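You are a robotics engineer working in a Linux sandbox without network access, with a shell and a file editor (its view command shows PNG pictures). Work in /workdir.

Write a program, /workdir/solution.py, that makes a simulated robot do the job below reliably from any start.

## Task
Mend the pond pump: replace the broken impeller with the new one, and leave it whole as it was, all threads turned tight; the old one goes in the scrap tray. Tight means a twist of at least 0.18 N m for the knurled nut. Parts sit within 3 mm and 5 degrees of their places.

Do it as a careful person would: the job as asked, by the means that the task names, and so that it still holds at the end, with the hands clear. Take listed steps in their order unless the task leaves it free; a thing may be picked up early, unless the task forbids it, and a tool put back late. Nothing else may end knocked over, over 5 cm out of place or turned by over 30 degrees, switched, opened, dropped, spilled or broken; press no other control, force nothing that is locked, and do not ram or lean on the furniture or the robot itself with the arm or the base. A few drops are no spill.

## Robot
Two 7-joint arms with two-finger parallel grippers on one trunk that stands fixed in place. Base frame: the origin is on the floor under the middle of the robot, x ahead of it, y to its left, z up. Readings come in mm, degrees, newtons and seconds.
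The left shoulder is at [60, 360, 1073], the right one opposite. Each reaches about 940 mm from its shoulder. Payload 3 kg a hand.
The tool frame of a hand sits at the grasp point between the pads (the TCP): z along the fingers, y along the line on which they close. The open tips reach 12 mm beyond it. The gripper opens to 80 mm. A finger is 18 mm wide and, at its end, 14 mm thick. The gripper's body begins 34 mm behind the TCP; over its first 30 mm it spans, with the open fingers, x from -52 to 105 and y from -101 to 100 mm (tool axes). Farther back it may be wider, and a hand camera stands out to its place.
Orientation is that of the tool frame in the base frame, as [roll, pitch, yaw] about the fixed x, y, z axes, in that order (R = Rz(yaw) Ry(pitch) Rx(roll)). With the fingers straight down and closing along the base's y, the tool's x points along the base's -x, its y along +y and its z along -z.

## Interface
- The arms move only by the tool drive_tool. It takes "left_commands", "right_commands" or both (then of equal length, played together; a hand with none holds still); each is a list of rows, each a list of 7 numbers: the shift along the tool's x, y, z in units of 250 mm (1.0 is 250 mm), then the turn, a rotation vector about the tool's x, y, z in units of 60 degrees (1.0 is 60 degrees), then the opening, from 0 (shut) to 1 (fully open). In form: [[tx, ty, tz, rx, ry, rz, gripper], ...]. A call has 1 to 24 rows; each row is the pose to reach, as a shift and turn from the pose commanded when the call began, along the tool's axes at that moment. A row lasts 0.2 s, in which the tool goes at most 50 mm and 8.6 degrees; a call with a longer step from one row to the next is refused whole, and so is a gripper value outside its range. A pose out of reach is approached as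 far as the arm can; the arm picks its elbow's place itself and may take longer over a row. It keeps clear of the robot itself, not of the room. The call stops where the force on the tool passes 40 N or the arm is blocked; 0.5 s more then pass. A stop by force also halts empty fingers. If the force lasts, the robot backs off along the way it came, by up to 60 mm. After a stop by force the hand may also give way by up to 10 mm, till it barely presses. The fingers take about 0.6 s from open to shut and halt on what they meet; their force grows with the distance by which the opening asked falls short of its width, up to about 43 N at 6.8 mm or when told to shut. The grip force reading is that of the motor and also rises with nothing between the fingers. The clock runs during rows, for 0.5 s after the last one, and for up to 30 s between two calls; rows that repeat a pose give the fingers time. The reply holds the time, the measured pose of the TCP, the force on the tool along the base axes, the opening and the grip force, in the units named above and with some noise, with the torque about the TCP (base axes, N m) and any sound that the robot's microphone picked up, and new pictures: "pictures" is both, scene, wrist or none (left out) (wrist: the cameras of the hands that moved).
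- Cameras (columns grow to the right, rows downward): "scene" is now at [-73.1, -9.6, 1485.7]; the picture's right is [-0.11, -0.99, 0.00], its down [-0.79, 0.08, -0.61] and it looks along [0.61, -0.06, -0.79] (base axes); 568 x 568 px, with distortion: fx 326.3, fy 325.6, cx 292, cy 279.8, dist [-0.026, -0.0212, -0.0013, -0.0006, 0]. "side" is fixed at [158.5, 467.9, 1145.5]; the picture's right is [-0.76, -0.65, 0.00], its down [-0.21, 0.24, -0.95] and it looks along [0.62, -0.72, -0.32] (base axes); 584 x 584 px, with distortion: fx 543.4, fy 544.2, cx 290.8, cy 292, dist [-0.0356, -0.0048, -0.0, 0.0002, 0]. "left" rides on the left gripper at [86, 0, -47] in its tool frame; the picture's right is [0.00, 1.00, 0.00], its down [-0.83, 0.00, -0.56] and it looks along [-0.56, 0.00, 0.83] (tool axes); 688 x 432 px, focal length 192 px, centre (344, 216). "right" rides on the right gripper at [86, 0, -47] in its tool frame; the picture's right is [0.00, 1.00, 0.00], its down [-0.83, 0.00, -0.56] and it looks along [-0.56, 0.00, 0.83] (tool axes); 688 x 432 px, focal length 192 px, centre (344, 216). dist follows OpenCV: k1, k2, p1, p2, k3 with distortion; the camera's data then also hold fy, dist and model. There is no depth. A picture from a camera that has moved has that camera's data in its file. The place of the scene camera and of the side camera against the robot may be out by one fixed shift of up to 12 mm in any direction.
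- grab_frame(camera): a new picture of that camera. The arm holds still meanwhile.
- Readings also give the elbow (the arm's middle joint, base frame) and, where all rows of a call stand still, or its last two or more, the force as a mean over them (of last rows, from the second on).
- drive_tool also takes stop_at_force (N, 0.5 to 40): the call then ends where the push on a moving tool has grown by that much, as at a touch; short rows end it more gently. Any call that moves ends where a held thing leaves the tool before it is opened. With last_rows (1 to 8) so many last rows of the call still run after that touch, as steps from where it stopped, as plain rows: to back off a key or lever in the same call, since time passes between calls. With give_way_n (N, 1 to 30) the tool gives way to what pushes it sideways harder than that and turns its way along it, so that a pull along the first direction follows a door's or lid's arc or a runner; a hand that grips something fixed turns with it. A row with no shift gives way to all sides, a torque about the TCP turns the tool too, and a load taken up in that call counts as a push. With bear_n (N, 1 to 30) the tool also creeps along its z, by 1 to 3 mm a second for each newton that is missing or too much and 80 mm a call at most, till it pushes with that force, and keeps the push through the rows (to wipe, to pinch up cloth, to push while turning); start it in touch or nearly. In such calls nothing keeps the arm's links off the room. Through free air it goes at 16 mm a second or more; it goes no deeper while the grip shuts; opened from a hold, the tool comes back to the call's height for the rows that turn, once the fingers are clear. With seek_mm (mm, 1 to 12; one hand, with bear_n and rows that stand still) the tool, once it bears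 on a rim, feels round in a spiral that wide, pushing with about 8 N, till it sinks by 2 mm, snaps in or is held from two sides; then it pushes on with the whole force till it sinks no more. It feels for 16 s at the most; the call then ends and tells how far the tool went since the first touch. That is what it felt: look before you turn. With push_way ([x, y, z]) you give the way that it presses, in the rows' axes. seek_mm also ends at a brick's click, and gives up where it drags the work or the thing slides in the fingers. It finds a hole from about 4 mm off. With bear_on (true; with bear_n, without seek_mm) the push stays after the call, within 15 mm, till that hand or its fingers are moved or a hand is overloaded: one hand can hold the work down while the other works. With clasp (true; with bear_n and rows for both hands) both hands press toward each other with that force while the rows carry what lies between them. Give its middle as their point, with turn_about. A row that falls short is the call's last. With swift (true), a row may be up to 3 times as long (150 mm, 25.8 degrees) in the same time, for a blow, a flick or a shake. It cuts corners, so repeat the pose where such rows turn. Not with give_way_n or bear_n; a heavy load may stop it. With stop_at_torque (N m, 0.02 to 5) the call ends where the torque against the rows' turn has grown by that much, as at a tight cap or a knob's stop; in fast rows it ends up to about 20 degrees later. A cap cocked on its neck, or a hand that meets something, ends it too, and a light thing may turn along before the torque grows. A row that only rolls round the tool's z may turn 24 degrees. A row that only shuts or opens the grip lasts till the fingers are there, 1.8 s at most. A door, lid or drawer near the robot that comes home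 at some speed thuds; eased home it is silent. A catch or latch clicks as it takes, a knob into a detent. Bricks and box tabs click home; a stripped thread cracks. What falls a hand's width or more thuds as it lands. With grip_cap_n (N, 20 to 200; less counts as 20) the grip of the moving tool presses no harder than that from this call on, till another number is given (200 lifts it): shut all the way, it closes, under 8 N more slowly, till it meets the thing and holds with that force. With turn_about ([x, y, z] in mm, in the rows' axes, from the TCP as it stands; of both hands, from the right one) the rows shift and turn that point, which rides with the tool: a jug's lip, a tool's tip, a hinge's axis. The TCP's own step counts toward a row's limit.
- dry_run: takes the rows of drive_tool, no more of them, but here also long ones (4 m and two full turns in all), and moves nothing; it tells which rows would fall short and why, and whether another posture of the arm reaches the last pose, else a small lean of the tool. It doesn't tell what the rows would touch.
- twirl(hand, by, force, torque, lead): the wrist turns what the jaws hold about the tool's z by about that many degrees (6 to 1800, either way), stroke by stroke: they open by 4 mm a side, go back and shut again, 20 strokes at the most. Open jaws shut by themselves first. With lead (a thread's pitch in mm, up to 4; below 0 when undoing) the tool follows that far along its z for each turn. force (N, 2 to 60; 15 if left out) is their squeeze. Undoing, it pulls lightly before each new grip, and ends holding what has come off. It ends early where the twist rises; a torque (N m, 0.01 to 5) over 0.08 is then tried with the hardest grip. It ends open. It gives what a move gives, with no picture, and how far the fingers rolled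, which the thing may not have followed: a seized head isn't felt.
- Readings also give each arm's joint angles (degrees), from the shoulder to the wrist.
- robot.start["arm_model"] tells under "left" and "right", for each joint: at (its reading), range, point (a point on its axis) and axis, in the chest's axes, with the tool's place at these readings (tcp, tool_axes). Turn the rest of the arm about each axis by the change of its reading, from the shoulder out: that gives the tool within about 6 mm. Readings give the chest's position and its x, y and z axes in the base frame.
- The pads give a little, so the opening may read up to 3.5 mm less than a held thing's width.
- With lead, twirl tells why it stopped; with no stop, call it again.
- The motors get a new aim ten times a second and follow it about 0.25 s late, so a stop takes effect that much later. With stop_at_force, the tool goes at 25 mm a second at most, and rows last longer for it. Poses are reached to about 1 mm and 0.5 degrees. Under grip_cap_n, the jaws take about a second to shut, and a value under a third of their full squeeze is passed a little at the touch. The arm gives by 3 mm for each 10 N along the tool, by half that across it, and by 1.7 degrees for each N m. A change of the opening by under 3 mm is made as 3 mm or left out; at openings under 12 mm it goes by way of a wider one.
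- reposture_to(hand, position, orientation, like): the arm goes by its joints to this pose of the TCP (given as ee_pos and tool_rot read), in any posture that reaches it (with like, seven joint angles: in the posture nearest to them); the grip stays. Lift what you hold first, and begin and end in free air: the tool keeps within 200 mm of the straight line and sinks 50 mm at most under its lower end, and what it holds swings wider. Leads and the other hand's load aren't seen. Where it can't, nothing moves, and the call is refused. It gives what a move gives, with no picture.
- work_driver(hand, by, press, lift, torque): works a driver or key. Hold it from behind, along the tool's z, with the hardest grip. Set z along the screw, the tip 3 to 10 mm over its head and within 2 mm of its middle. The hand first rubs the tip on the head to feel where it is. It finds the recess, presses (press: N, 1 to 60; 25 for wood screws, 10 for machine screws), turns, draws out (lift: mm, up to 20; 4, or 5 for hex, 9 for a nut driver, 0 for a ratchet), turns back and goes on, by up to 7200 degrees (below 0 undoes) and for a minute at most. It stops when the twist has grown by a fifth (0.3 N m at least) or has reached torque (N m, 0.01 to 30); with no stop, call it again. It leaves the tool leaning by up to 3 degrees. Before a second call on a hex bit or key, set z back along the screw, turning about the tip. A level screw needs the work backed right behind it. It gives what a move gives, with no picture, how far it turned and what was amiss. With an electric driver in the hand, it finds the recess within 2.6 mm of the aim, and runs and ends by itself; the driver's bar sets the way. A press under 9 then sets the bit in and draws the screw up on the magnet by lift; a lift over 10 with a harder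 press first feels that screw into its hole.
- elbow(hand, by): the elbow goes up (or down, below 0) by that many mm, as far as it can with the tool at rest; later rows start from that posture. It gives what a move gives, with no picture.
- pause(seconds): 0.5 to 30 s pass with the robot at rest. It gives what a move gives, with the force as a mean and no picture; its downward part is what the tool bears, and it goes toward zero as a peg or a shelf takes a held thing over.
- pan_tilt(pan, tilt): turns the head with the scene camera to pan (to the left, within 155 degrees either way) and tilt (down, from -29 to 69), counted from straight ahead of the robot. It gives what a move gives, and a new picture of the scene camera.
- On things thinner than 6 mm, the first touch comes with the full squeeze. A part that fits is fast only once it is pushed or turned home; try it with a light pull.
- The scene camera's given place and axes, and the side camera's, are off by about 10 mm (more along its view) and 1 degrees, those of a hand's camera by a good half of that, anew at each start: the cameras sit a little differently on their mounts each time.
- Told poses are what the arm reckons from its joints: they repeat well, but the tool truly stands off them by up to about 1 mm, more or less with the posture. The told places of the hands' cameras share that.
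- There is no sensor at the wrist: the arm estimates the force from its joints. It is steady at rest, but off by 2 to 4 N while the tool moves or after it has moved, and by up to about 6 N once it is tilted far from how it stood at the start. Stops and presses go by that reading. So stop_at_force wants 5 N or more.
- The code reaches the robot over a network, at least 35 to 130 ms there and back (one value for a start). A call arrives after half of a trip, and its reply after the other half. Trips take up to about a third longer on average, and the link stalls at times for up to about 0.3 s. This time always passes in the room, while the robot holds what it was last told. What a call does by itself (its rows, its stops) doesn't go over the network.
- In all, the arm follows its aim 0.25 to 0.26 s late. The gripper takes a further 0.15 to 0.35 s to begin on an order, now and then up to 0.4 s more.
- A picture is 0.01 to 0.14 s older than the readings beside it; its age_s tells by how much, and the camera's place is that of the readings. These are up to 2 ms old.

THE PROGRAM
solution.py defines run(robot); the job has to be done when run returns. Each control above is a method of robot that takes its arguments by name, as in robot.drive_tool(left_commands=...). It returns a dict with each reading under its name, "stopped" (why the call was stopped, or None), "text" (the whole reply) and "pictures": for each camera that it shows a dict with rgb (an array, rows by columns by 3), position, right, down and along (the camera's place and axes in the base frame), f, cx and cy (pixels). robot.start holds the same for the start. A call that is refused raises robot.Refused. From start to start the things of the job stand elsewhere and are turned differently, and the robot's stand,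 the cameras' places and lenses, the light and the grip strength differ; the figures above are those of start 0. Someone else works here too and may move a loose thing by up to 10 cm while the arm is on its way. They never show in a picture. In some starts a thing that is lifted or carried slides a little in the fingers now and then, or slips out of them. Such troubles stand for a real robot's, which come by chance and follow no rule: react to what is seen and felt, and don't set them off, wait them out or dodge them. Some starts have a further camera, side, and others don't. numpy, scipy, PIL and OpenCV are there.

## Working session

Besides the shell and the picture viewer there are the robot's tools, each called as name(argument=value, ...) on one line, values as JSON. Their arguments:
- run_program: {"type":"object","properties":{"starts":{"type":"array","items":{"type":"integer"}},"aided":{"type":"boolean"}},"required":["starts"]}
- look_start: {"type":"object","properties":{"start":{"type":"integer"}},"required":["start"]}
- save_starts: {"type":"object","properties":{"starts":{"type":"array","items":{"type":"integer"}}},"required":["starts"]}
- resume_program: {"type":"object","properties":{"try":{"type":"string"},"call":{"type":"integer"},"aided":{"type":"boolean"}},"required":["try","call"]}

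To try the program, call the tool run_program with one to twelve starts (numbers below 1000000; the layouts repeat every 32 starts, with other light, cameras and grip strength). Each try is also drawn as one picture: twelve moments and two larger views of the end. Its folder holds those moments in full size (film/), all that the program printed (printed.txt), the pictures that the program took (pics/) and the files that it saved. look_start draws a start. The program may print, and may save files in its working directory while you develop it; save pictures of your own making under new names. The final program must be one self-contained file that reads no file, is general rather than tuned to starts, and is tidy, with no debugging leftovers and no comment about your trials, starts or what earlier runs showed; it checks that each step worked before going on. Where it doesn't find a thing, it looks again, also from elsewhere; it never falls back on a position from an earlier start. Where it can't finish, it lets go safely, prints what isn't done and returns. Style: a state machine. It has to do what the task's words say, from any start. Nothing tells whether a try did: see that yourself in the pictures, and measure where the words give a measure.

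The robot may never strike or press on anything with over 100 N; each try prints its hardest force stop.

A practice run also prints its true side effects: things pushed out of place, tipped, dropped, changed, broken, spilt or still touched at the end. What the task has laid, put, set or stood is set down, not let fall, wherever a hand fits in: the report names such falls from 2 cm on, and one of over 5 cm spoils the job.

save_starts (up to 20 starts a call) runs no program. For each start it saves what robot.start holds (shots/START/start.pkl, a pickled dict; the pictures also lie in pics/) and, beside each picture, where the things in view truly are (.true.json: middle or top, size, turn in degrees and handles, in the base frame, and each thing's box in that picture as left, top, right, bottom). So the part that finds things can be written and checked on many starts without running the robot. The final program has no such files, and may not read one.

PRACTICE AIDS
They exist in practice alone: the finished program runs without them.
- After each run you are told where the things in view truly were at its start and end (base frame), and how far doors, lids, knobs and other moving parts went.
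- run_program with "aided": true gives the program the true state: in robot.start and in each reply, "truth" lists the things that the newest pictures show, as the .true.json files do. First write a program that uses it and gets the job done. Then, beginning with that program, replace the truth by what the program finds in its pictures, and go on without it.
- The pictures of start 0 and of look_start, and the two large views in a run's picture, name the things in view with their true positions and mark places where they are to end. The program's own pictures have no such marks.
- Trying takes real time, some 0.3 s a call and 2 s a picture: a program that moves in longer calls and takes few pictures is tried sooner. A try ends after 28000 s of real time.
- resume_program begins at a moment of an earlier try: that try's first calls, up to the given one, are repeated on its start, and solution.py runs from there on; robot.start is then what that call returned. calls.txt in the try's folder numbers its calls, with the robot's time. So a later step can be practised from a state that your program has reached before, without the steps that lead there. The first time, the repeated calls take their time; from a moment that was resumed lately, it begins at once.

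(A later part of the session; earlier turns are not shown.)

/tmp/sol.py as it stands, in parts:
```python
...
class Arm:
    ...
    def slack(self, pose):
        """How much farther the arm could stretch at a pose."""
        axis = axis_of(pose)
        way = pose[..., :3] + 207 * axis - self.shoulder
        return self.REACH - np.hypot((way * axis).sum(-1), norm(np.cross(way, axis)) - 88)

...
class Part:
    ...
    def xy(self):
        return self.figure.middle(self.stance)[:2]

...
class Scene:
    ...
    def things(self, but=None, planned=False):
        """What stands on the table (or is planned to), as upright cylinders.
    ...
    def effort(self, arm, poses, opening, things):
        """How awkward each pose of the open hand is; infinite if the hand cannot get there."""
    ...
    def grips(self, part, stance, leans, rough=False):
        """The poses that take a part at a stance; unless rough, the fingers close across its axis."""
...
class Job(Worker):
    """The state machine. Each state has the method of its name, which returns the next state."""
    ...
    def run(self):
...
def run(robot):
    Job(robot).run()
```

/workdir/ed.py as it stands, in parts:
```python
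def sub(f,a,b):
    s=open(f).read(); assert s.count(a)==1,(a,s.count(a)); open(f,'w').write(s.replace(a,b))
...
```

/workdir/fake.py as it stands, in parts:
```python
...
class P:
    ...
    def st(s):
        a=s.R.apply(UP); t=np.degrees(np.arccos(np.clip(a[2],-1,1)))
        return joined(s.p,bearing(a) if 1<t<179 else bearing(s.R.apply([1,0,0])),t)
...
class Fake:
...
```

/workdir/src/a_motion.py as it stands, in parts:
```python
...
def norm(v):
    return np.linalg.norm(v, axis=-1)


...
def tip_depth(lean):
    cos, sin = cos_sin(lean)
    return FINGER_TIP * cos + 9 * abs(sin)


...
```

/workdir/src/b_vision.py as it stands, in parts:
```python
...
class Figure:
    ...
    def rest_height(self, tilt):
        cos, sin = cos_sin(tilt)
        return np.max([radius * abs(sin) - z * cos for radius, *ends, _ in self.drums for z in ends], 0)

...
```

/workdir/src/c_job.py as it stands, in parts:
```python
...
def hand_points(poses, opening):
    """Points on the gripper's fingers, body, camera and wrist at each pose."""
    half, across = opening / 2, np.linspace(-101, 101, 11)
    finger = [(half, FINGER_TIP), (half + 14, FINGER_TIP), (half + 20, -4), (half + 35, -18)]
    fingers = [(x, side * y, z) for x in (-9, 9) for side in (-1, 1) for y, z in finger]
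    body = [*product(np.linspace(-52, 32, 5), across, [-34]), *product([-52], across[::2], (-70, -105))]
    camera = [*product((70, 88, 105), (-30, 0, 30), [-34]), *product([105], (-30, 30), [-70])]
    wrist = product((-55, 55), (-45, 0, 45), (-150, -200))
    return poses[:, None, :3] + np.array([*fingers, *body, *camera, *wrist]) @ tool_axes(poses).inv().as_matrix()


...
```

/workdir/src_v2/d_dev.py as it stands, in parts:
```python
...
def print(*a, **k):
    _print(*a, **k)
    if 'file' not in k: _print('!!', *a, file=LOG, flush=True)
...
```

```bash
cd /workdir && cat src/d_dev.py && cat fake.py && cat keep.sh lg.sh ed.py
```

```text
# ================= development harness
import pickle, sys, traceback, time
np.set_printoptions(precision=1, suppress=True, linewidth=220)
LOG = open('log.txt', 'w')
def log(*a): print(*a, file=LOG, flush=True)
_print = print
def print(*a, **k):
    _print(*a, **k)
    if 'file' not in k: _print('!!', *a, file=LOG, flush=True)
class D: n = 0; seen = {}; truth = []; known = {}; calls = 0; job = None; cpu = time.process_time(); target = None
def _stack():
    names = []; f = sys._getframe(2)
    while f and f.f_code.co_name != 'run':
        if f.f_code.co_name not in ('play', 'go', 'call', '_call', 'wrapper', '<listcomp>', '<lambda>'): names.append(f.f_code.co_name)
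        f = f.f_back
    return names[::-1]
def _state(j):
    idx = lambda x, l: None if x is None else l.index(x)
    return dict(parts=[{k: v for k, v in vars(q).items() if k not in ('shape', 'figure')} for q in j.parts],
                arms=[{k: v for k, v in vars(a).items() if k not in ('robot', 'reply')} for a in j.arms],
                job={k: v for k, v in vars(j).items() if k in ('tray', 'pump', 'home', 'bench', 'stud_turn', 'home_turn', 'bumps', 'held_foot')},
                fitter=idx(j.fitter, j.arms), arm=idx(j.arm, j.arms), held=idx(j.held, j.parts), tight=[idx(n, j.parts) for n in j.tight])
_call0 = Arm.call
def _call(s, control, **k):
    D.calls += 1; cpu = time.process_time() - D.cpu
    try: out = _call0(s, control, **k)
    except Exception as e:
        log(D.calls, 'REFUSED', control, str(e)[:300], '.'.join(_stack()), k if control != 'drive_tool' else ''); raise
    r = s.reply; st = _stack()
    ex = [x[:130] for x in r['text'].split('\n') if not x.startswith(('left_', 'right_', 'time_s', 'chest', 'head pan', 'pictures')) and 'joints allow' not in x]
    if control == 'reposture_to': ex.append(f"q {s.reading('joint angles')}")
    if cpu > 2: ex.append(f'cpu {cpu:.1f}')
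    log(D.calls, f"{r['time_s']:.0f}s", s.side[0], '.'.join(st), s.pose, 'F', s.reading('contact_force'), 'T', s.reading('wrist_torque')[2], 'g', s.gap, *ex)
    if s.side in (r.get('pictures') or {}):
        p = dict(r['pictures'][s.side]); p['png'] = cv2.imencode('.png', np.asarray(p.pop('rgb'))[..., ::-1])[1].tobytes()
        p.update(cam=s.side, tag='.'.join(st), truth=r.get('truth'), mount=s.mount, call=D.calls, read={k: v for k, v in r.items() if k not in ('pictures', 'truth', 'arm_model')},
                 state=_state(D.job), target=D.target)
        D.n += 1; pickle.dump(p, open(f'v{D.n:03d}.pkl', 'wb'))
        D.truth = t = r.get('truth') or []
        new = [f"{x['name']} {[int(v) for v in x['centre']]} y{x['yaw']:.0f} t{x.get('tilt')}" for x in t if 'centre' in x and D.seen.get(str(x['centre']) + x['name']) != (x['yaw'], x.get('tilt'))]
        log('     pic', D.n, '; '.join(new))
        for x in t:
            if 'centre' in x: D.seen[str(x['centre']) + x['name']] = (x['yaw'], x.get('tilt'))
            D.known[x['name']] = x
    D.cpu = time.process_time()
    return out
Arm.call = _call
def _trace(cls, name, show=lambda s, a, out: out):
    f = getattr(cls, name)
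    def wrapper(s, *a, **k):
        if a and isinstance(a[0], Part): D.target = D.job.parts.index(a[0])
        out = f(s, *a, **k); v = show(s, a, out)
        log('     =', name, getattr(a[0], 'name', '') if a else '', v if not isinstance(v, float) else round(v, 2)); return out
    setattr(cls, name, wrapper)
for _n in ('feel_top', 'free_spot', 'final_twist'): _trace(Job, _n)
for _n in ('sight', 'locate'): _trace(Job, _n, lambda s, a, o: f'{a[0].where} {a[0].stance}')
_trace(Job, 'plan_move', lambda s, a, o: f'cost {o.cost:.0f} grip {o.grip} leave {o.leave} stance {o.stance}')
_trace(Job, 'look_at_pump', lambda s, a, o: f'{s.pump} {s.stud_turn:.1f}')
_trace(Job, 'look_at_tray', lambda s, a, o: f'{s.tray}')
_trace(Job, 'plan_places', lambda s, a, o: f'bench {s.bench} tray {s.tray}')
_trace(Job, 'calibrate', lambda s, a, o: f'{np.round(s.arm.mount, 2).tolist()} {s.pump}')
for _n in ('find', 'hunt'): _trace(Figure, _n, lambda s, a, o: s.tint + ' ' + ' '.join(f'{c:.2f}{t}' for c, t in o[:3]))
def _checkpoint(name):
    f = getattr(Job, name)
    def wrapper(s):
        log('=====', name, 'after call', D.calls)
        if s.table is not None and not hasattr(D, 'table'): D.table = 1; pickle.dump(vars(s.table), open('table.pkl', 'wb'))
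        pickle.dump(_state(s), open(f's{D.calls:04d}_{name}.pkl', 'wb'))
        return f(s)
    setattr(Job, name, wrapper)
for _s in list(State)[:-1]: _checkpoint(_s.name.lower())
def run(robot):
    D.job = Job(robot)
    try: D.job.run()
    except Exception: print(traceback.format_exc())
"""kinematic fake robot: checks the logic and the planning, not physics or vision"""
import json,glob,pickle,sys,time,traceback
src=''.join(open(f'src/{f}.py').read() for f in ('a_motion','b_vision','c_job')); open('/tmp/sol.py','w').write(src)
sys.path.insert(0,'/tmp'); import sol; from sol import *
np.set_printoptions(precision=1,suppress=True,linewidth=200)
class P:
    def __init__(s,name,shape,fig,st,where): s.name,s.shape,s.fig,s.where=name,shape,fig,where; s.set(st); s.tw=0
    def set(s,st): s.p=np.array(st[:3],float); s.R=Rotation.from_euler('ZY',st[3:],degrees=True)
    @property
    def st(s):
        a=s.R.apply(UP); t=np.degrees(np.arccos(np.clip(a[2],-1,1)))
        return joined(s.p,bearing(a) if 1<t<179 else bearing(s.R.apply([1,0,0])),t)
    def bulk(s): return [(x,y,r-1,z-1) for x,y,r,z in Part('',s.shape,s.fig).bulk(s.st)]
class Fake:
    class Refused(Exception): pass
    def __init__(s,n,slip,verbose):
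        s.rng=np.random.default_rng(n); s.slip=slip; s.v=verbose; n%=32
        T={t['name']:t for f in sorted(glob.glob(f'shots/{n}/pics/*.true.json')) for t in json.load(open(f))['things']}; s.T=T
        s.start=pickle.load(open(f'shots/{n}/start.pkl','rb'))
        c=T['strainer cage']; s.pump=np.array(c['centre'][:2]); s.home=s.pump.copy(); s.turn=c['yaw']
        t=T['scrap tray']; s.tray=np.array(t.get('top',t.get('centre'))[:2]); s.ty=wrap(t['yaw'],90); s.board=np.array(T['parts board']['centre'][:2]) if 'parts board' in T else np.array([2000.,0])
        ni=T.get('new impeller'); nxy=np.array(ni['centre'][:2]) if ni else s.board-(130,0); tilt=125 if ni and ni['tilt']>20 else 0
        s.parts=[P('cage',CAGE,CAGE_LOOK,[*s.pump,CAGE.seat,s.turn,0],'pump'),P('cover',COVER,COVER_LOOK,[*s.pump,DECK,s.turn,0],'pump')]
        s.parts+=[P('nut',NUT,NUT_LOOK,[*s.stud(k),NUT.seat,0,0],'pump') for k in range(3)]
        s.parts+=[P('old',IMPELLER,OLD_LOOK,[*s.pump,IMPELLER.seat,0,0],'pump'),P('new',IMPELLER,NEW_LOOK,[*nxy,TABLE+NEW_LOOK.rest_height(tilt),40,tilt],'table')]
        s.arm={h:dict(p=np.array(s.start[h+'_ee_pos']),R=Rotation.from_euler('xyz',s.start[h+'_tool_rot'],degrees=True),gap=80.,held=None,F=0,T=0) for h in ('left','right')}
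        s.t=0; s.calls=0; s.pics=0; s.notes=[]; s.slips=0; s.moved=0
    def stud(s,k): return s.pump+51*heading(s.turn+120*k)
    def note(s,t):
        st=[]; f=sys._getframe(1)
        while f:
            if f.f_code.co_filename.endswith('sol.py') and f.f_code.co_name not in('play','go','call','run'): st.append(f.f_code.co_name)
            f=f.f_back
        t+=' @'+'.'.join(st[::-1])
        if t not in s.notes: s.notes.append(t)
        if s.v: print('   ##',t)
    def inland(s,xy):
        d=xy-s.tray; u,v=d@heading(s.ty),d@heading(s.ty+90)
        return np.minimum(np.minimum(u+262,420-u),np.minimum(v+430,1000-v))
    def reply(s,h,stopped=None,text='',pic=False):
        r=dict(stopped=stopped,text=text+(stopped or ''),time_s=s.t,pictures={h:dict(p=s.arm[h]['p'].copy(),R=s.arm[h]['R'])} if pic else {}); s.pics+=pic; s.calls+=1
        for k,a in s.arm.items(): r.update({k+'_ee_pos':a['p'].round(1),k+'_tool_rot':a['R'].as_euler('xyz',degrees=True).round(1),k+'_finger_gap':a['gap'],k+'_contact_force':[0,0,a['F']],k+'_wrist_torque':[0,0,a['T']],k+'_joint angles':np.zeros(7)})
        if s.v:
            st=[]; f=sys._getframe(1)
            while f:
                if f.f_code.co_filename.endswith('sol.py') and f.f_code.co_name not in('play','go','call','run'): st.append(f.f_code.co_name)
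                f=f.f_back
            a=s.arm[h]; print(s.calls,int(s.t),h[0],'.'.join(st[::-1]),a['p'],(a['R']*tool_axes(np.zeros(5))).as_euler('ZYX',degrees=True),a['gap'],stopped or '')
        if s.calls>4000: raise RuntimeError('endless')
        return r
    def reposture_to(s,hand,position,orientation,like=None):
        a=s.arm[hand]; assert a['held'] is None
        if a['p'][2]<TABLE+200: s.note('reposture low')
        a['p']=np.array(position); a['R']=Rotation.from_euler('xyz',orientation,degrees=True); s.t+=4; return s.reply(hand)
    def floor(s,q):
        d=norm(q.p[:2]-s.pump); st=q.st
        if st[4]<3:
            if q.shape is NUT:
                if min(norm(q.p[:2]-s.stud(k)) for k in range(3))<1.5: return NUT.seat+THREAD,'pump'
            elif d<(3 if q.shape is CAGE else 1.3) and (q.shape is not COVER or abs(wrap(st[3]-s.turn,120))<1.2): return q.shape.seat+2.5*(q.shape is CAGE),'pump'
        base=(DECK+6*(s.parts[1].where=='pump') if d<66 else TABLE+4 if norm(q.p[:2]-s.tray)<55 else TABLE+26 if norm(q.p[:2]-s.board)<40 else TABLE)
        return base+q.fig.rest_height(st[4]),'table'
    def drop(s,q,far):
        t=q.st; tilt=(s.rng.choice(q.fig.rests) if q.shape in(NUT,IMPELLER) else 0) if far else 0 if t[4]<18 else min(q.fig.rests[1:],key=lambda r:abs(r-t[4]))
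        for k in range(200):
            xy=t[:2]+s.rng.normal(size=2)*(far+k)
            if not far or (s.inland(xy)>25 and norm(xy-s.pump)>70+q.shape.radius and norm(xy-s.tray)>80+q.shape.radius and norm(xy-s.board)>55+q.shape.radius and all(norm(xy-o.p[:2])>o.shape.radius+q.shape.radius for o in s.parts if o is not q)): break
        q.set([*xy,0,s.rng.uniform(-180,180) if far else t[3],tilt]); z,q.where=s.floor(q); q.p[2]=z
        if not far and t[2]-z>12: s.note(f'{q.name} let fall {t[2]-z:.0f}')
    def drive_tool(s,left_commands=None,right_commands=None,pictures=None,stop_at_force=None,grip_cap_n=None,bear_n=None,seek_mm=None,**k):
        h='left' if left_commands else 'right'; rows=np.array(left_commands or right_commands); a=s.arm[h]; assert 1<=len(rows)<=24 and np.isfinite(rows).all()
        p0,R0=a['p'].copy(),a['R']; poses=[(p0+R0.apply(r[:3]*250),R0*Rotation.from_rotvec(r[3:6]*60,degrees=True)) for r in rows]
        for (p,R),(q,S) in zip([(p0,R0)]+poses,poses):
            w=(R.inv()*S).as_rotvec(degrees=True)
            if norm(p-q)>50 or norm(w)>(24.01 if norm(w[:2])<0.01 and norm(p-q)<1.01 else 8.6): s.note('REFUSED step'); raise s.Refused('step')
        s.t+=0.7; text=''; a['F']=a['T']=0; arm=s.job.arms[h=='right']
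        for (p,R),row in zip(poses,rows):
            s.t+=max(0.2,norm(p-a['p'])/25 if stop_at_force else 0); want=row[6]*80; q=a['held']
            yaw,lean,_=(R*tool_axes(np.zeros(5))).as_euler('ZYX',degrees=True)
            if arm.slack(joined(p,yaw,lean))<-12: s.note('out of reach'); return s.reply(h,None,'out of reach',bool(pictures))
            if abs(wrap(yaw-np.mean(arm.yaw_range(p[:2]))))>160: s.note('wrist limit')
            if norm(p-s.arm['left' if h=='right' else 'right']['p'])<260: s.note('hands near')
            if q and want>q.shape.width:
                a['held']=None
                if q.where=='hand': s.drop(q,0)
                q=None
            if not q and want<a['gap']:
                for o in s.parts:
                    ax=o.R.apply(UP); d=p-o.p; along=d@ax
                    if want<o.shape.width<a['gap'] and norm(d-along*ax)<(3 if o.st[4]<3 else 12) and o.shape.hold-12<along<o.shape.grip+12 and abs(R.apply([0,1,0])@d)<3:
                        a['held']=q=o; a['rel']=(R.inv().apply(o.p-p),R.inv()*o.R); s.t+=1
                        if not(o.where=='pump' and (o.shape is NUT or o.shape is COVER and any(n.where=='pump' for n in s.parts[2:5]))): o.where='hand'
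                        break
            a['gap']=q.shape.width if q else want; stop=None; spin=-(a['R'].inv()*R).as_rotvec(degrees=True)[2]
            if q and q.where=='pump' and q.shape is NUT:
                q.p[2]=min(q.p[2]+spin/360,NUT.seat+THREAD)
                if q.p[2]<NUT.seat: q.p[2]=NUT.seat; a['T']=0.35
                if q.p[2]>NUT.seat+THREAD-0.03 and p[2]-a['p'][2]>1.5: q.where='hand'; a['rel']=(R.inv().apply(q.p-a['p']),R.inv()*q.R)
                elif p[2]-a['p'][2]>1.5: s.note('pulled at a fast nut')
            elif q and q.where=='pump':
                d=(p-a['p'])[:2]; s.pump=s.pump+d
                for o in s.parts:
                    if o.where=='pump': o.p[:2]+=d
            if q and q.where=='hand':
                q.p=p+R.apply(a['rel'][0]); q.R=R*a['rel'][1]; z,_=s.floor(q)
                if q.p[2]<z-0.3 and (q.p[2]<z-3 or p[2]<a['p'][2]-0.01):
                    if not stop_at_force and not bear_n: s.note(f'{q.name} rammed')
                    p=p+UP*(z-q.p[2]); q.p[2]=z; stop='force'
                for o in s.parts:
                    if o is not q and not(_=='pump' and o.where=='pump'):
                        for x,y,r,top in o.bulk():
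                            if norm(q.p[:2]-(x,y))<r+q.shape.radius*0.9 and q.p[2]<top-1: s.note(f'{q.name} hits {o.name}')
                if not stop and s.slips<3 and s.rng.random()<s.slip*norm(p-a['p'])/300:
                    s.slips+=1; s.drop(q,60 if q.shape is NUT else 25); a['held']=None; a['gap']=0; stop='the held thing left the tool'; s.note(f'(slip {q.name} to {q.st})'); a['p'],a['R']=p,R
                    return s.reply(h,stop,'')
            if not q and a['gap']<5:
                for o in s.parts:
                    top=o.p[2]+o.shape.height+tip_depth(lean)
                    if o.where=='pump' and norm(p[:2]-o.p[:2])<12 and p[2]<top:
                        if stop_at_force: p=p.copy(); p[2]=top; stop='force'
                        elif o.shape is CAGE:
                            a['F']=(top-p[2])*3
                            if a['F']>20 and o.p[2]>CAGE.seat: o.p[2]=CAGE.seat; text='heard: snap\n'
            else:
                pts=hand_points(joined(p,yaw,lean)[None],a['gap'])[0]
                th=[('table',(0,0,9e3,TABLE)),('board',(*s.board,48,TABLE+26)),('housing',(*s.pump,69,DECK))]+[('stud',(*s.stud(k),3,STUD_TOP)) for k in range(3)]+[(o.name,b) for o in s.parts if o is not q and (o.st[4]<3 or norm(o.p-p)>90) for b in o.bulk()]
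                for n,(x,y,r,top) in th:
                    if ((norm(pts[:,:2]-(x,y))<r)&(pts[:,2]<top-0.5)).any(): s.note(f'hand hits {n}')
            a['p'],a['R']=p,R
            if stop: return s.reply(h,stop,"is now the measured one\n",bool(pictures))
        if s.slip and not s.moved and not a['held'] and s.rng.random()<0.02:
            L=[o for o in s.parts if o.where=='table' and o.name!='old' and norm(o.p-a['p'])>170]
            if L: o=L[s.rng.integers(len(L))]; s.drop(o,50); s.moved=1; s.note(f'(moved {o.name} to {o.st})')
        return s.reply(h,None,text,bool(pictures))
class FView:
    def __init__(s,p,mount=None): s.p=p['p']
    def remount(s,m): pass
def ffind(fig,view,near,within,floors,tilts=(0,),allowed=None,leeway=None):
    C=[joined(W.pump,TABLE,0,0)] if fig is HOUSING_LOOK else [q.st for q in W.parts if q.fig is fig and q.where!='hand']
    C=[c+joined(W.rng.normal(size=2)*0.15,0,0,0) for c in C if norm(fig.middle(c)[:2]-near)<within and (not allowed or allowed(c[:2])) and norm(c[:2]-view.p[:2])<(view.p[2]-TABLE+47)*2.2
       and (floors is None or min(abs(c[2]-fig.rest_height(c[4])-f) for f in floors)<8 and min(abs(c[4]-t) for t in tilts)<15)]
    return [(0.8,c) for c in sorted(C,key=lambda c:norm(c[:2]-near))]
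def fturn(views,mid,feat): return (W.parts[1].st[3] if feat[0][0] is HOLE_LOOK else W.turn)%120,0.8
def fmap(s,view,pump):
    G=s.GRID; s.inland=np.maximum(W.inland(G),0); bare=(s.inland>0)&(norm(G-W.pump)>100)&(norm(G-W.tray)>80)&(norm(G-W.board)>58)&(norm(G-W.parts[6].p[:2])>30)&((G-W.pump)@heading(W.ty)<270)
    for k in (1.1,1.2,1.3): bare&=norm(G-(view.p[:2]-(86,0))*(1-k)-W.pump*k)>70*k
    s.room=s.CELL*ndimage.distance_transform_edt(bare)
sol.View=FView; Figure.find=ffind; Figure.hunt=lambda f,views,near,within,allowed:ffind(f,views[0],near,within,None,allowed=allowed); Figure.refine=lambda f,v,st,l:st
sol.find_turn=fturn; sol.find_mount=lambda f,si,st,d:(np.zeros(6),si[0][1]); TableMap.__init__=fmap; TableMap.add=lambda s,v:None; TableMap.find_tray=lambda s,v:W.tray.copy()
if __name__=='__main__':
    import io,contextlib
    for n in eval(sys.argv[1]):
        v=len(sys.argv)>3; W=Fake(n,float(sys.argv[2]),v); W.job=Job(W); out=io.StringIO(); t0=time.time()
        with contextlib.redirect_stdout(sys.stdout if v else out):
            try: W.job.run()
            except Exception: print(traceback.format_exc(-4))
        ok=all(q.where=='pump' and abs(q.p[2]-q.shape.seat)<0.1 for q in W.parts if q.name!='old') and norm(W.parts[5].p[:2]-W.tray)<50 and norm(W.pump-W.home)<20
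        print(n,'OK' if ok else 'FAIL',f'{W.calls} calls {W.pics} pics {W.t:.0f}s cpu {time.time()-t0:.0f}')
        for l in W.notes+[l for l in out.getvalue().splitlines() if 'is mended' not in l]: print('     ',l)
#!/bin/bash
# move the newest run's pickles to data/
n=$(ls runs | tail -1 | cut -d_ -f1)
for d in runs/${n}_*; do b=$(basename $d); mkdir -p data/$b; mv $d/*.pkl data/$b/ 2>/dev/null; cp $d/log.txt data/$b/ 2>/dev/null; rm -rf $d/pics; done; echo $n; date
#!/bin/bash
# lg.sh dir pattern before after max
grep -m${5:-1} -B${3:-5} -A${4:-2} -- "$2" data/$1/log.txt | sed 's/  */ /g; s/stops so far: [0-9]*, the hardest at [0-9]* N//; s/ in row [0-9]* ([a-z]* hand)//; s/: the force on the tool changed.*/ touch/; s/\[ /[/g; s/ \]/]/g; s/\. / /g' | cut -c1-${W:-230}
def sub(f,a,b):
    s=open(f).read(); assert s.count(a)==1,(a,s.count(a)); open(f,'w').write(s.replace(a,b))
def between(f,a,b,new):
    s=open(f).read(); assert s.count(a)==1,(a,s.count(a)); i=s.index(a); j=s.index(b,i+len(a)); open(f,'w').write(s[:i]+new+s[j:])
```

```bash
cd /workdir && python3 - <<'E'
from ed import *
sub('src/c_job.py',"(half + 20, -4)","(half + 17, -4)")
sub('fake.py',"""                    if want<o.shape.width<a['gap'] and norm(d-along*ax)<(3 if o.st[4]<3 else 12) and o.shape.hold-12<along<o.shape.grip+12 and abs(R.apply([0,1,0])@d)<3:
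""","""                    rough=o.st[4]>3 and o.shape.span and a['gap']>=o.shape.span-1 and want<o.shape.width and norm((d-ax*o.shape.height/2)[:2])<4 and p[2]-tip_depth(lean)<o.p[2]-o.fig.rest_height(o.st[4])+4
                    if rough or want<o.shape.width<a['gap'] and norm(d-along*ax)<(3 if o.st[4]<3 else 12) and o.shape.hold-12<along<o.shape.grip+12 and abs(R.apply([0,1,0])@d)<3:
""")
E
(python3 fake.py "range(32,48)" 0.2 > /tmp/f1.txt &) ; python3 fake.py "range(48,64)" 0.2 > /tmp/f2.txt; sleep 20; cat /tmp/f1.txt /tmp/f2.txt | uniq | cut -c1-170 | head -150
```

```text
32 OK 604 calls 123 pics 1236s cpu 10
      (slip cage to [ 692.8 -514.8  740.  -165.6    0. ]) @cage_off.put.bring_over.travel
      hand hits cage @free_hand.jaws
      (moved nut to [ 606.  -426.5  740.   -85.4    0. ]) @nuts_off.put.let_go
      (slip new to [ 707.1   24.8  784.2 -138.1  125. ]) @new_in.install.bring_over.travel
      new let fall 17 @new_in.install.set_aside.put.let_go.jaws
      (slip nut to [610.2  33.8 752.5 -18.5  90. ]) @nuts_on.install.bring_over.travel
      Trying to take the cage off: the strainer cage slipped out of the fingers.
      Trying to seat the new impeller: the new impeller slipped out of the fingers.
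      Trying to turn the nuts tight: the knurled nut is not where it was.
      Trying to turn the nuts tight: the knurled nut slipped out of the fingers.
33 OK 484 calls 78 pics 969s cpu 6
      (moved cage to [ 580.6 -167.4  740.   155.     0. ]) @nuts_off.unscrew.stroke
      (slip old to [631.6  21.7 784.2 142.2 125. ]) @old_out.put.bring_over.travel
      Trying to put the broken impeller in the tray: the broken impeller slipped out of the fingers.
      Trying to press the cage on: the strainer cage is not where it was.
34 FAIL 204 calls 41 pics 436s cpu 4
      (moved new to [650.5 240.4 740.  132.7   0. ]) @survey
      (slip nut to [815.8 269.5 756.6 117.3 180. ]) @nuts_off.put.bring_over.travel
      (slip nut to [775.3 370.8 740.    9.4   0. ]) @nuts_off.put.bring_over.travel
      (slip old to [645.2 155.4 784.2  41.  125. ]) @old_out.pick.lift.rise
      Trying to undo the nuts: the knurled nut slipped out of the fingers.
      Trying to put the broken impeller in the tray: the broken impeller slipped out of the fingers.
      Trying to put the broken impeller in the tray: the broken impeller is out of reach.
      Not done: put the broken impeller in the tray; seat the new impeller; seat the cover; turn the nuts tight; slide the pump back to its place; press the cage on
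35 OK 667 calls 143 pics 1361s cpu 12
      (slip nut to [ 570.2 -292.2  740.    81.5    0. ]) @nuts_off.put.bring_over.travel
      (moved new to [840.6  61.7 740.  -63.8   0. ]) @free_hand.jaws
      (slip new to [631.9  45.9 784.2  47.5 125. ]) @new_in.install.bring_over.travel
      (slip new to [634.8  82.  784.2 -12.2 125. ]) @new_in.install.set_aside.put.bring_over.travel
      out of reach @new_in.install.set_aside.pick.reach_round.look.travel
      out of reach @free_hand
      hand hits housing @new_in.install.set_aside.pick.reach_round.creep
      hand hits housing @new_in.install.set_aside.pick.shut_on.jaws
      Trying to undo the nuts: the knurled nut slipped out of the fingers.
      Trying to seat the new impeller: the new impeller is not where it was.
      Trying to seat the new impeller: the new impeller slipped out of the fingers.
      Trying to seat the new impeller: the new impeller is out of reach.
      Trying to seat the new impeller: the new impeller slipped out of the fingers.
      Trying to seat the new impeller: the left hand did not get through.
36 OK 485 calls 86 pics 976s cpu 6
      (slip cage to [ 679.   318.2  740.  -180.     0. ]) @cage_off.put.bring_over.travel
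      (slip cage to [655.8  16.9 740.  -14.8   0. ]) @tidy_up.set_aside.put.bring_over.travel
      hand hits cage @free_hand.jaws
      (slip cover to [682.  385.2 740.  131.4   0. ]) @cover_off.put.bring_over.travel
      hand hits cover @free_hand.jaws
      (moved cover to [647.1 386.5 740.  -73.3   0. ]) @new_in.install.let_go
      Trying to take the cage off: the strainer cage slipped out of the fingers.
      Trying to take the cover off: the pump cover slipped out of the fingers.
      Trying to seat the cover: the pump cover is not where it was.
37 OK 536 calls 102 pics 1084s cpu 8
      (slip nut to [ 626.1  538.3  756.6 -111.6  180. ]) @nuts_on.install.bring_over.travel
      (slip nut to [ 547.7  519.2  745.1 -127.2   47. ]) @nuts_on.install.set_aside.put.bring_over.travel
      (slip nut to [676.3 505.  752.5 -58.6  90. ]) @nuts_on.install.set_aside.put.bring_over.travel
      (moved cage to [645.  698.  740.  169.9   0. ]) @nuts_on.install.set_aside.pick.reach_round.creep
      hands near @nuts_on.install.set_aside.use.calibrate.look_round.look.travel
      Trying to turn the nuts tight: the knurled nut slipped out of the fingers.
      Trying to press the cage on: the strainer cage is not where it was.
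38 FAIL 210 calls 42 pics 451s cpu 4
      (slip cage to [ 539.  -373.2  740.   -97.2    0. ]) @cage_off.put.bring_over.travel
      (moved cage to [ 501.9 -367.4  740.  -158.4    0. ]) @pump_near.drag_pump.reach_round.look.travel
      (slip old to [ 711.8 -147.4  784.2 -167.2  125. ]) @old_out.put.bring_over.travel
      Trying to take the cage off: the strainer cage slipped out of the fingers.
      Trying to put the broken impeller in the tray: the broken impeller slipped out of the fingers.
      Trying to put the broken impeller in the tray: the broken impeller is out of reach.
      Not done: put the broken impeller in the tray; seat the new impeller; seat the cover; turn the nuts tight; slide the pump back to its place; press the cage on
39 OK 594 calls 114 pics 1233s cpu 10
      (moved cage to [ 801.2 -436.4  740.  -172.7    0. ]) @nuts_off.unscrew.stroke
      (slip nut to [ 736.9 -323.8  756.6   75.5  180. ]) @nuts_off.put.bring_over.travel
      hand hits cage @nuts_on.install.set_aside.pick.reach_round.creep
      hand hits cage @nuts_on.install.set_aside.pick.shut_on.jaws
      (slip nut to [ 719.5 -390.5  756.6 -100.2  180. ]) @nuts_on.install.set_aside.put.bring_over.travel
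      hand hits cage @nuts_on.install.set_aside.pick.reach_round.look.travel
      hand hits cage @nuts_on.install.set_aside.pick.reach_round
      hand hits cage @nuts_on.install.set_aside.put.bring_over.travel
      (slip nut to [682.9  95.8 752.5 -12.6  90. ]) @nuts_on.install.set_aside.put.bring_over.travel
      Trying to undo the nuts: the knurled nut slipped out of the fingers.
      Trying to turn the nuts tight: the knurled nut slipped out of the fingers.
      Trying to press the cage on: the strainer cage is not where it was.
40 OK 510 calls 82 pics 1046s cpu 6
      (slip nut to [ 723.  -181.2  752.5  168.4   90. ]) @nuts_off.put.bring_over.travel
      (moved nut to [598.6  61.6 740.   39.5   0. ]) @nuts_off.unscrew.reach_round_nut.reach_round.look.travel
      Trying to undo the nuts: the knurled nut slipped out of the fingers.
      Trying to turn the nuts tight: the knurled nut is not where it was.
41 FAIL 451 calls 83 pics 924s cpu 7
      (moved cage to [ 792.2  542.8  740.  -158.3    0. ]) @nuts_off.look_at_pump.look_round.look.travel
      (slip nut to [853.9  77.3 752.5 -60.9  90. ]) @nuts_off.put.bring_over.travel
      (slip new to [712.1  29.7 749.6 -35.3  70. ]) @new_in.install.set_aside.put.bring_over.travel
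      (slip new to [ 661.9  -35.3  784.2 -116.3  125. ]) @new_in.install.set_aside.put.bring_over.travel
      Trying to undo the nuts: the knurled nut slipped out of the fingers.
      Trying to seat the new impeller: the new impeller slipped out of the fingers.
      Trying to turn the nuts tight: the knurled nut is out of reach.
      Not done: turn the nuts tight; slide the pump back to its place; press the cage on
42 OK 493 calls 84 pics 1000s cpu 7
      (moved cage to [ 638.5  508.3  740.  -136.1    0. ]) @nuts_off.unscrew.stroke.jaws
      (slip cover to [607.9 -81.6 740.  -20.8   0. ]) @cover_on.install.bring_over.travel
      Trying to seat the cover: the pump cover slipped out of the fingers.
      Trying to press the cage on: the strainer cage is not where it was.
43 OK 499 calls 89 pics 998s cpu 6
      (moved new to [672.3 481.  749.6  12.6  70. ]) @survey.calibrate.look_round.look.travel
      (slip cage to [620.4   9.8 740.   26.5   0. ]) @cage_off.put.bring_over.travel
      (slip old to [ 611.6  140.2  740.  -126.9    0. ]) @old_out.put.bring_over.travel
      hand hits board @new_in.install.set_aside.pick.reach_round.creep
      hand hits board @new_in.install.set_aside.pick.shut_on.jaws
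      (slip cover to [655.5 383.3 740.  -15.1   0. ]) @cover_on.install.bring_over.travel
      Trying to take the cage off: the strainer cage slipped out of the fingers.
      Trying to put the broken impeller in the tray: the broken impeller slipped out of the fingers.
      Trying to seat the cover: the pump cover slipped out of the fingers.
44 FAIL 239 calls 46 pics 515s cpu 4
      (moved new to [ 569.1  -53.1  749.6 -109.    70. ]) @survey.calibrate.look_round.look.travel
      (slip new to [678.6 -10.7 784.2 -43.1 125. ]) @new_in.install.bring_over.travel
      Trying to seat the new impeller: the new impeller slipped out of the fingers.
      Trying to seat the new impeller: the new impeller is out of reach.
      Not done: seat the new impeller; seat the cover; turn the nuts tight; slide the pump back to its place; press the cage on
45 OK 514 calls 97 pics 1037s cpu 6
      (moved cage to [726.1 565.7 740.  -20.5   0. ]) @nuts_off.unscrew.reach_round_nut.reach_round.creep
      (slip old to [707.6 -74.7 749.6  96.6  70. ]) @old_out.put.bring_over.travel
      (slip new to [744.5 243.9 749.6  60.8  70. ]) @new_in.install.bring_over.travel
      (slip cage to [ 652.5  375.3  740.  -168.9    0. ]) @cage_on.install.bring_over.travel
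      Trying to put the broken impeller in the tray: the broken impeller slipped out of the fingers.
      Trying to seat the new impeller: the new impeller slipped out of the fingers.
      Trying to press the cage on: the strainer cage is not where it was.
      Trying to press the cage on: the strainer cage slipped out of the fingers.
46 FAIL 859 calls 245 pics 1716s cpu 26
      (moved new to [ 792.5  438.1  784.2 -174.8  125. ]) @nuts_off.look_at_pump.look_round.look.travel
      (slip nut to [ 623.7 -103.   756.6  169.8  180. ]) @nuts_off.put.bring_over.travel
      (slip cover to [684.6 230.1 740.   70.9   0. ]) @cover_off.put.bring_over.travel
      Trying to undo the nuts: the knurled nut slipped out of the fingers.
      Trying to take the cover off: the pump cover slipped out of the fingers.
      Trying to seat the new impeller: the new impeller is not where it was.
      Trying to seat the new impeller: the new impeller is out of reach.
      Not done: seat the new impeller; seat the cover; turn the nuts tight; slide the pump back to its place; press the cage on
47 OK 562 calls 107 pics 1163s cpu 8
      (slip nut to [554.8  97.2 745.1 -48.5  47. ]) @nuts_off.put.bring_over.travel
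      (moved new to [625.4 473.  740.  -50.9   0. ]) @nuts_off.unscrew.stroke.jaws
      (slip nut to [628.4 239.8 745.1 -66.5  47. ]) @nuts_off.put.bring_over.travel
      hand hits board @tidy_up.set_aside.pick.reach_round.creep
      hand hits housing @tidy_up.set_aside.pick.reach_round.creep
      hand hits board @tidy_up.set_aside.pick.shut_on.jaws
      hand hits housing @tidy_up.set_aside.pick.shut_on.jaws
      (slip nut to [690.5 -77.4 752.5  82.6  90. ]) @nuts_on.install.set_aside.put.bring_over.travel
      Trying to undo the nuts: the knurled nut slipped out of the fingers.
      Trying to seat the new impeller: the new impeller is not where it was.
      Trying to turn the nuts tight: the knurled nut slipped out of the fingers.
48 OK 486 calls 88 pics 980s cpu 8
      (slip cage to [ 801.7 -138.6  740.   124.9    0. ]) @cage_off.put.bring_over.travel
      (slip cage to [ 565.  -279.3  740.    16.6    0. ]) @tidy_up.set_aside.put.bring_over.travel
      (moved new to [739.1 320.3 749.6 -73.1  70. ]) @nuts_off.unscrew.stroke
      (slip cover to [ 715.5 -557.5  740.    52.1    0. ]) @cover_off.put.bring_over.travel
      Trying to take the cage off: the strainer cage slipped out of the fingers.
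```

View /workdir/start0/pics/000_side.png

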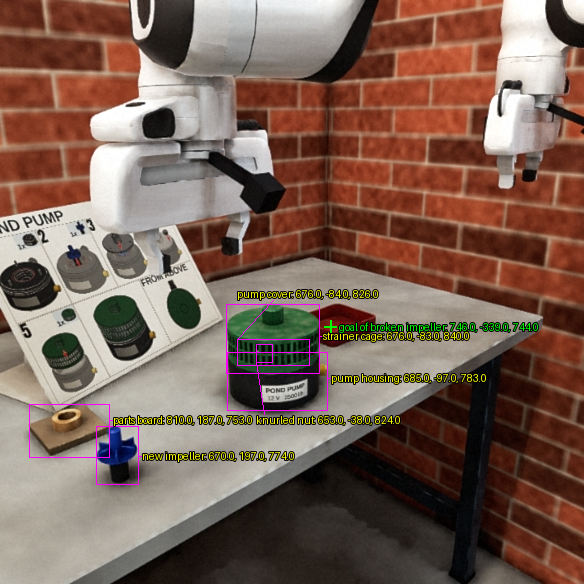

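```bash
cd /workdir && cat > dbg.py <<'E'
import sys,io,contextlib,traceback
import fake; from fake import *
def go(n,slip=0.2):
    W=fake.W=Fake(n,slip,False); W.job=j=Job(W); errs=[]
    pm=Job.plan_move
    def wrap_(s,part,goal,may_lean=True):
        try: return pm(s,part,goal,may_lean)
        except Setback:
            errs.append((part,goal,may_lean,s.arm,[f.name for f in traceback.extract_stack() if f.filename.endswith('sol.py')])); raise KeyboardInterrupt
    Job.plan_move=wrap_
    with contextlib.redirect_stdout(io.StringIO()):
        try: j.run()
        except KeyboardInterrupt: pass
    Job.plan_move=pm
    if not errs: print(n,'none'); return
    part,goal,ml,arm,st=errs[0]
    print(n,part.name,part.stance,'xy',part.xy,'goal',goal,ml,arm.side,'.'.join(st)); print('   pump',j.pump,'d',norm(part.xy-j.pump).round(),'tray',j.tray,'fitter',j.fitter.side)
    print('   others',[(p.name[-6:],p.xy.round().tolist()) for p in j.parts if p.where=='table' and p is not part])
    for a in j.arms:
        for rough in (0,1):
            g=j.grips(part,part.stance,np.arange(-48,61,4),rough); e=j.effort(a,g,part.shape.span if rough else part.shape.opening,j.things(part)); k=e.argmin()
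            print('  ',a.side,rough,'slack',a.slack(g).max().round(),'n',np.isfinite(e).sum(),e[k].round(),g[k])
    return j
if __name__=='__main__':
    for n in eval(sys.argv[1]): go(n)
E
grep FAIL /tmp/f1.txt /tmp/f2.txt; python3 dbg.py "[34,38,41,44,46]"
```

```text
/tmp/f1.txt:34 FAIL 204 calls 41 pics 436s cpu 4
/tmp/f1.txt:38 FAIL 210 calls 42 pics 451s cpu 4
/tmp/f1.txt:41 FAIL 451 calls 83 pics 924s cpu 7
/tmp/f1.txt:44 FAIL 239 calls 46 pics 515s cpu 4
/tmp/f1.txt:46 FAIL 859 calls 245 pics 1716s cpu 26
/tmp/f2.txt:50 FAIL 602 calls 147 pics 1155s cpu 14
/tmp/f2.txt:53 FAIL 400 calls 100 pics 846s cpu 9
/tmp/f2.txt:54 FAIL 220 calls 48 pics 481s cpu 6
/tmp/f2.txt:55 FAIL 261 calls 55 pics 559s cpu 5
/tmp/f2.txt:56 FAIL 104 calls 30 pics 238s cpu 4
/tmp/f2.txt:57 FAIL 846 calls 241 pics 1639s cpu 25
/tmp/f2.txt:61 FAIL 848 calls 243 pics 1768s cpu 24
34 broken impeller [645.4 155.3 784.2  41.  125. ] xy [679.4 184.8] goal [634.  68. 740.   0.   0.] True left run.tidy_up.set_aside.pick.reach_round.<lambda>
   pump [745.9 160.9] d 71.0 tray [ 822. -138.] fitter left
   others [('r cage', [738.0, 532.0]), (' cover', [666.0, -44.0]), ('ed nut', [816.0, 269.0]), ('ed nut', [775.0, 371.0]), ('ed nut', [650.0, 380.0]), ('peller', [650.0, 240.0])]
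   left 0 slack 175.0 n 0 inf [ 677.7  183.4  755.7 -319.   -48. ]
   left 1 slack 214.0 n 0 inf [ 666.4  173.5  755.7 -349.   -48. ]
   right 0 slack 41.0 n 0 inf [ 677.7  183.4  755.7 -319.   -48. ]
   right 1 slack 55.0 n 0 inf [ 666.4  173.5  755.7 -349.   -48. ]
38 broken impeller [ 711.8 -147.5  784.2 -167.2  125. ] xy [ 667.8 -157.5] goal [666. 108. 740.   0.   0.] True left run.tidy_up.set_aside.pick.reach_round.<lambda>
   pump [705.1 -53. ] d 111.0 tray [ 725. -369.] fitter right
   others [('r cage', [539.0, -373.0]), (' cover', [642.0, -228.0]), ('ed nut', [762.0, -212.0]), ('ed nut', [770.0, -260.0]), ('ed nut', [554.0, -132.0]), ('peller', [580.0, 115.0])]
   left 0 slack 43.0 n 0 inf [ 654.5 -160.5  755.7 -347.2  -48. ]
   left 1 slack 54.0 n 0 inf [ 684.6 -153.7  755.7 -347.2  -48. ]
   right 0 slack 219.0 n 0 inf [ 654.5 -160.5  755.7 -347.2  -48. ]
   right 1 slack 193.0 n 0 inf [ 684.6 -153.7  755.7 -347.2  -48. ]
41 knurled nut [853.8  77.2 752.5 -60.9  90. ] xy [859.6  66.7] goal [650. -44. 740.   0.   0.] True left run.nuts_on.install.set_aside.pick.reach_round.<lambda>
   pump [739.  138.6] d 140.0 tray [ 818. -118.] fitter left
   others [('r cage', [738.0, 516.0])]
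   left 0 slack 6.0 n 0 inf [ 861.4   63.6  755.7 -240.9  -48. ]
   left 1 slack 17.0 n 0 inf [ 857.9   69.8  755.7 -345.9  -48. ]
   right 0 slack -128.0 n 0 inf [ 861.4   63.6  755.7 -240.9  -48. ]
   right 1 slack -37.0 n 0 inf [ 857.9   69.8  755.7 -345.9  -48. ]
44 new impeller [678.6 -10.6 784.2 -43.1 125. ] xy [711.5 -41.4] goal [658. 124. 740.   0.   0.] True left run.tidy_up.set_aside.pick.reach_round.<lambda>
   pump [725.1 -99.2] d 59.0 tray [ 712. -401.] fitter right
   others [('r cage', [562.0, -516.0]), (' cover', [602.0, -260.0]), ('ed nut', [722.0, -268.0]), ('ed nut', [650.0, 52.0]), ('ed nut', [786.0, -260.0])]
   left 0 slack 96.0 n 0 inf [ 721.4  -50.8  755.7 -223.1  -48. ]
   left 1 slack 110.0 n 0 inf [ 698.9  -29.7  755.7 -358.1  -48. ]
   right 0 slack 75.0 n 0 inf [ 721.4  -50.8  755.7 -223.1  -48. ]
   right 1 slack 137.0 n 0 inf [ 698.9  -29.7  755.7 -358.1  -48. ]
46 new impeller [713.8 -98.7 784.2 125.2 125. ] xy [687.9 -61.8] goal [737.8  91.1 762.   10.    0. ] False left run.new_in.install.pick.reach_round.<lambda>
   pump [737.8  91.1] d 161.0 tray [ 849. -157.] fitter left
   others [('r cage', [730.0, 620.0]), (' cover', [722.0, 292.0]), ('ed nut', [624.0, -103.0]), ('ed nut', [682.0, 404.0]), ('ed nut', [730.0, 476.0])]
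   left 0 slack 116.0 n 0 inf [ 689.1  -63.6  755.7 -234.8  -48. ]
   left 1 slack 88.0 n 83 41.0 [697.8 -75.9 754.6  50.2 -12. ]
   right 0 slack 87.0 n 11 117.0 [687.7 -61.5 756.  -54.8  36. ]
   right 1 slack 156.0 n 183 0.0 [697.8 -75.9 753.   80.2   0. ]
```

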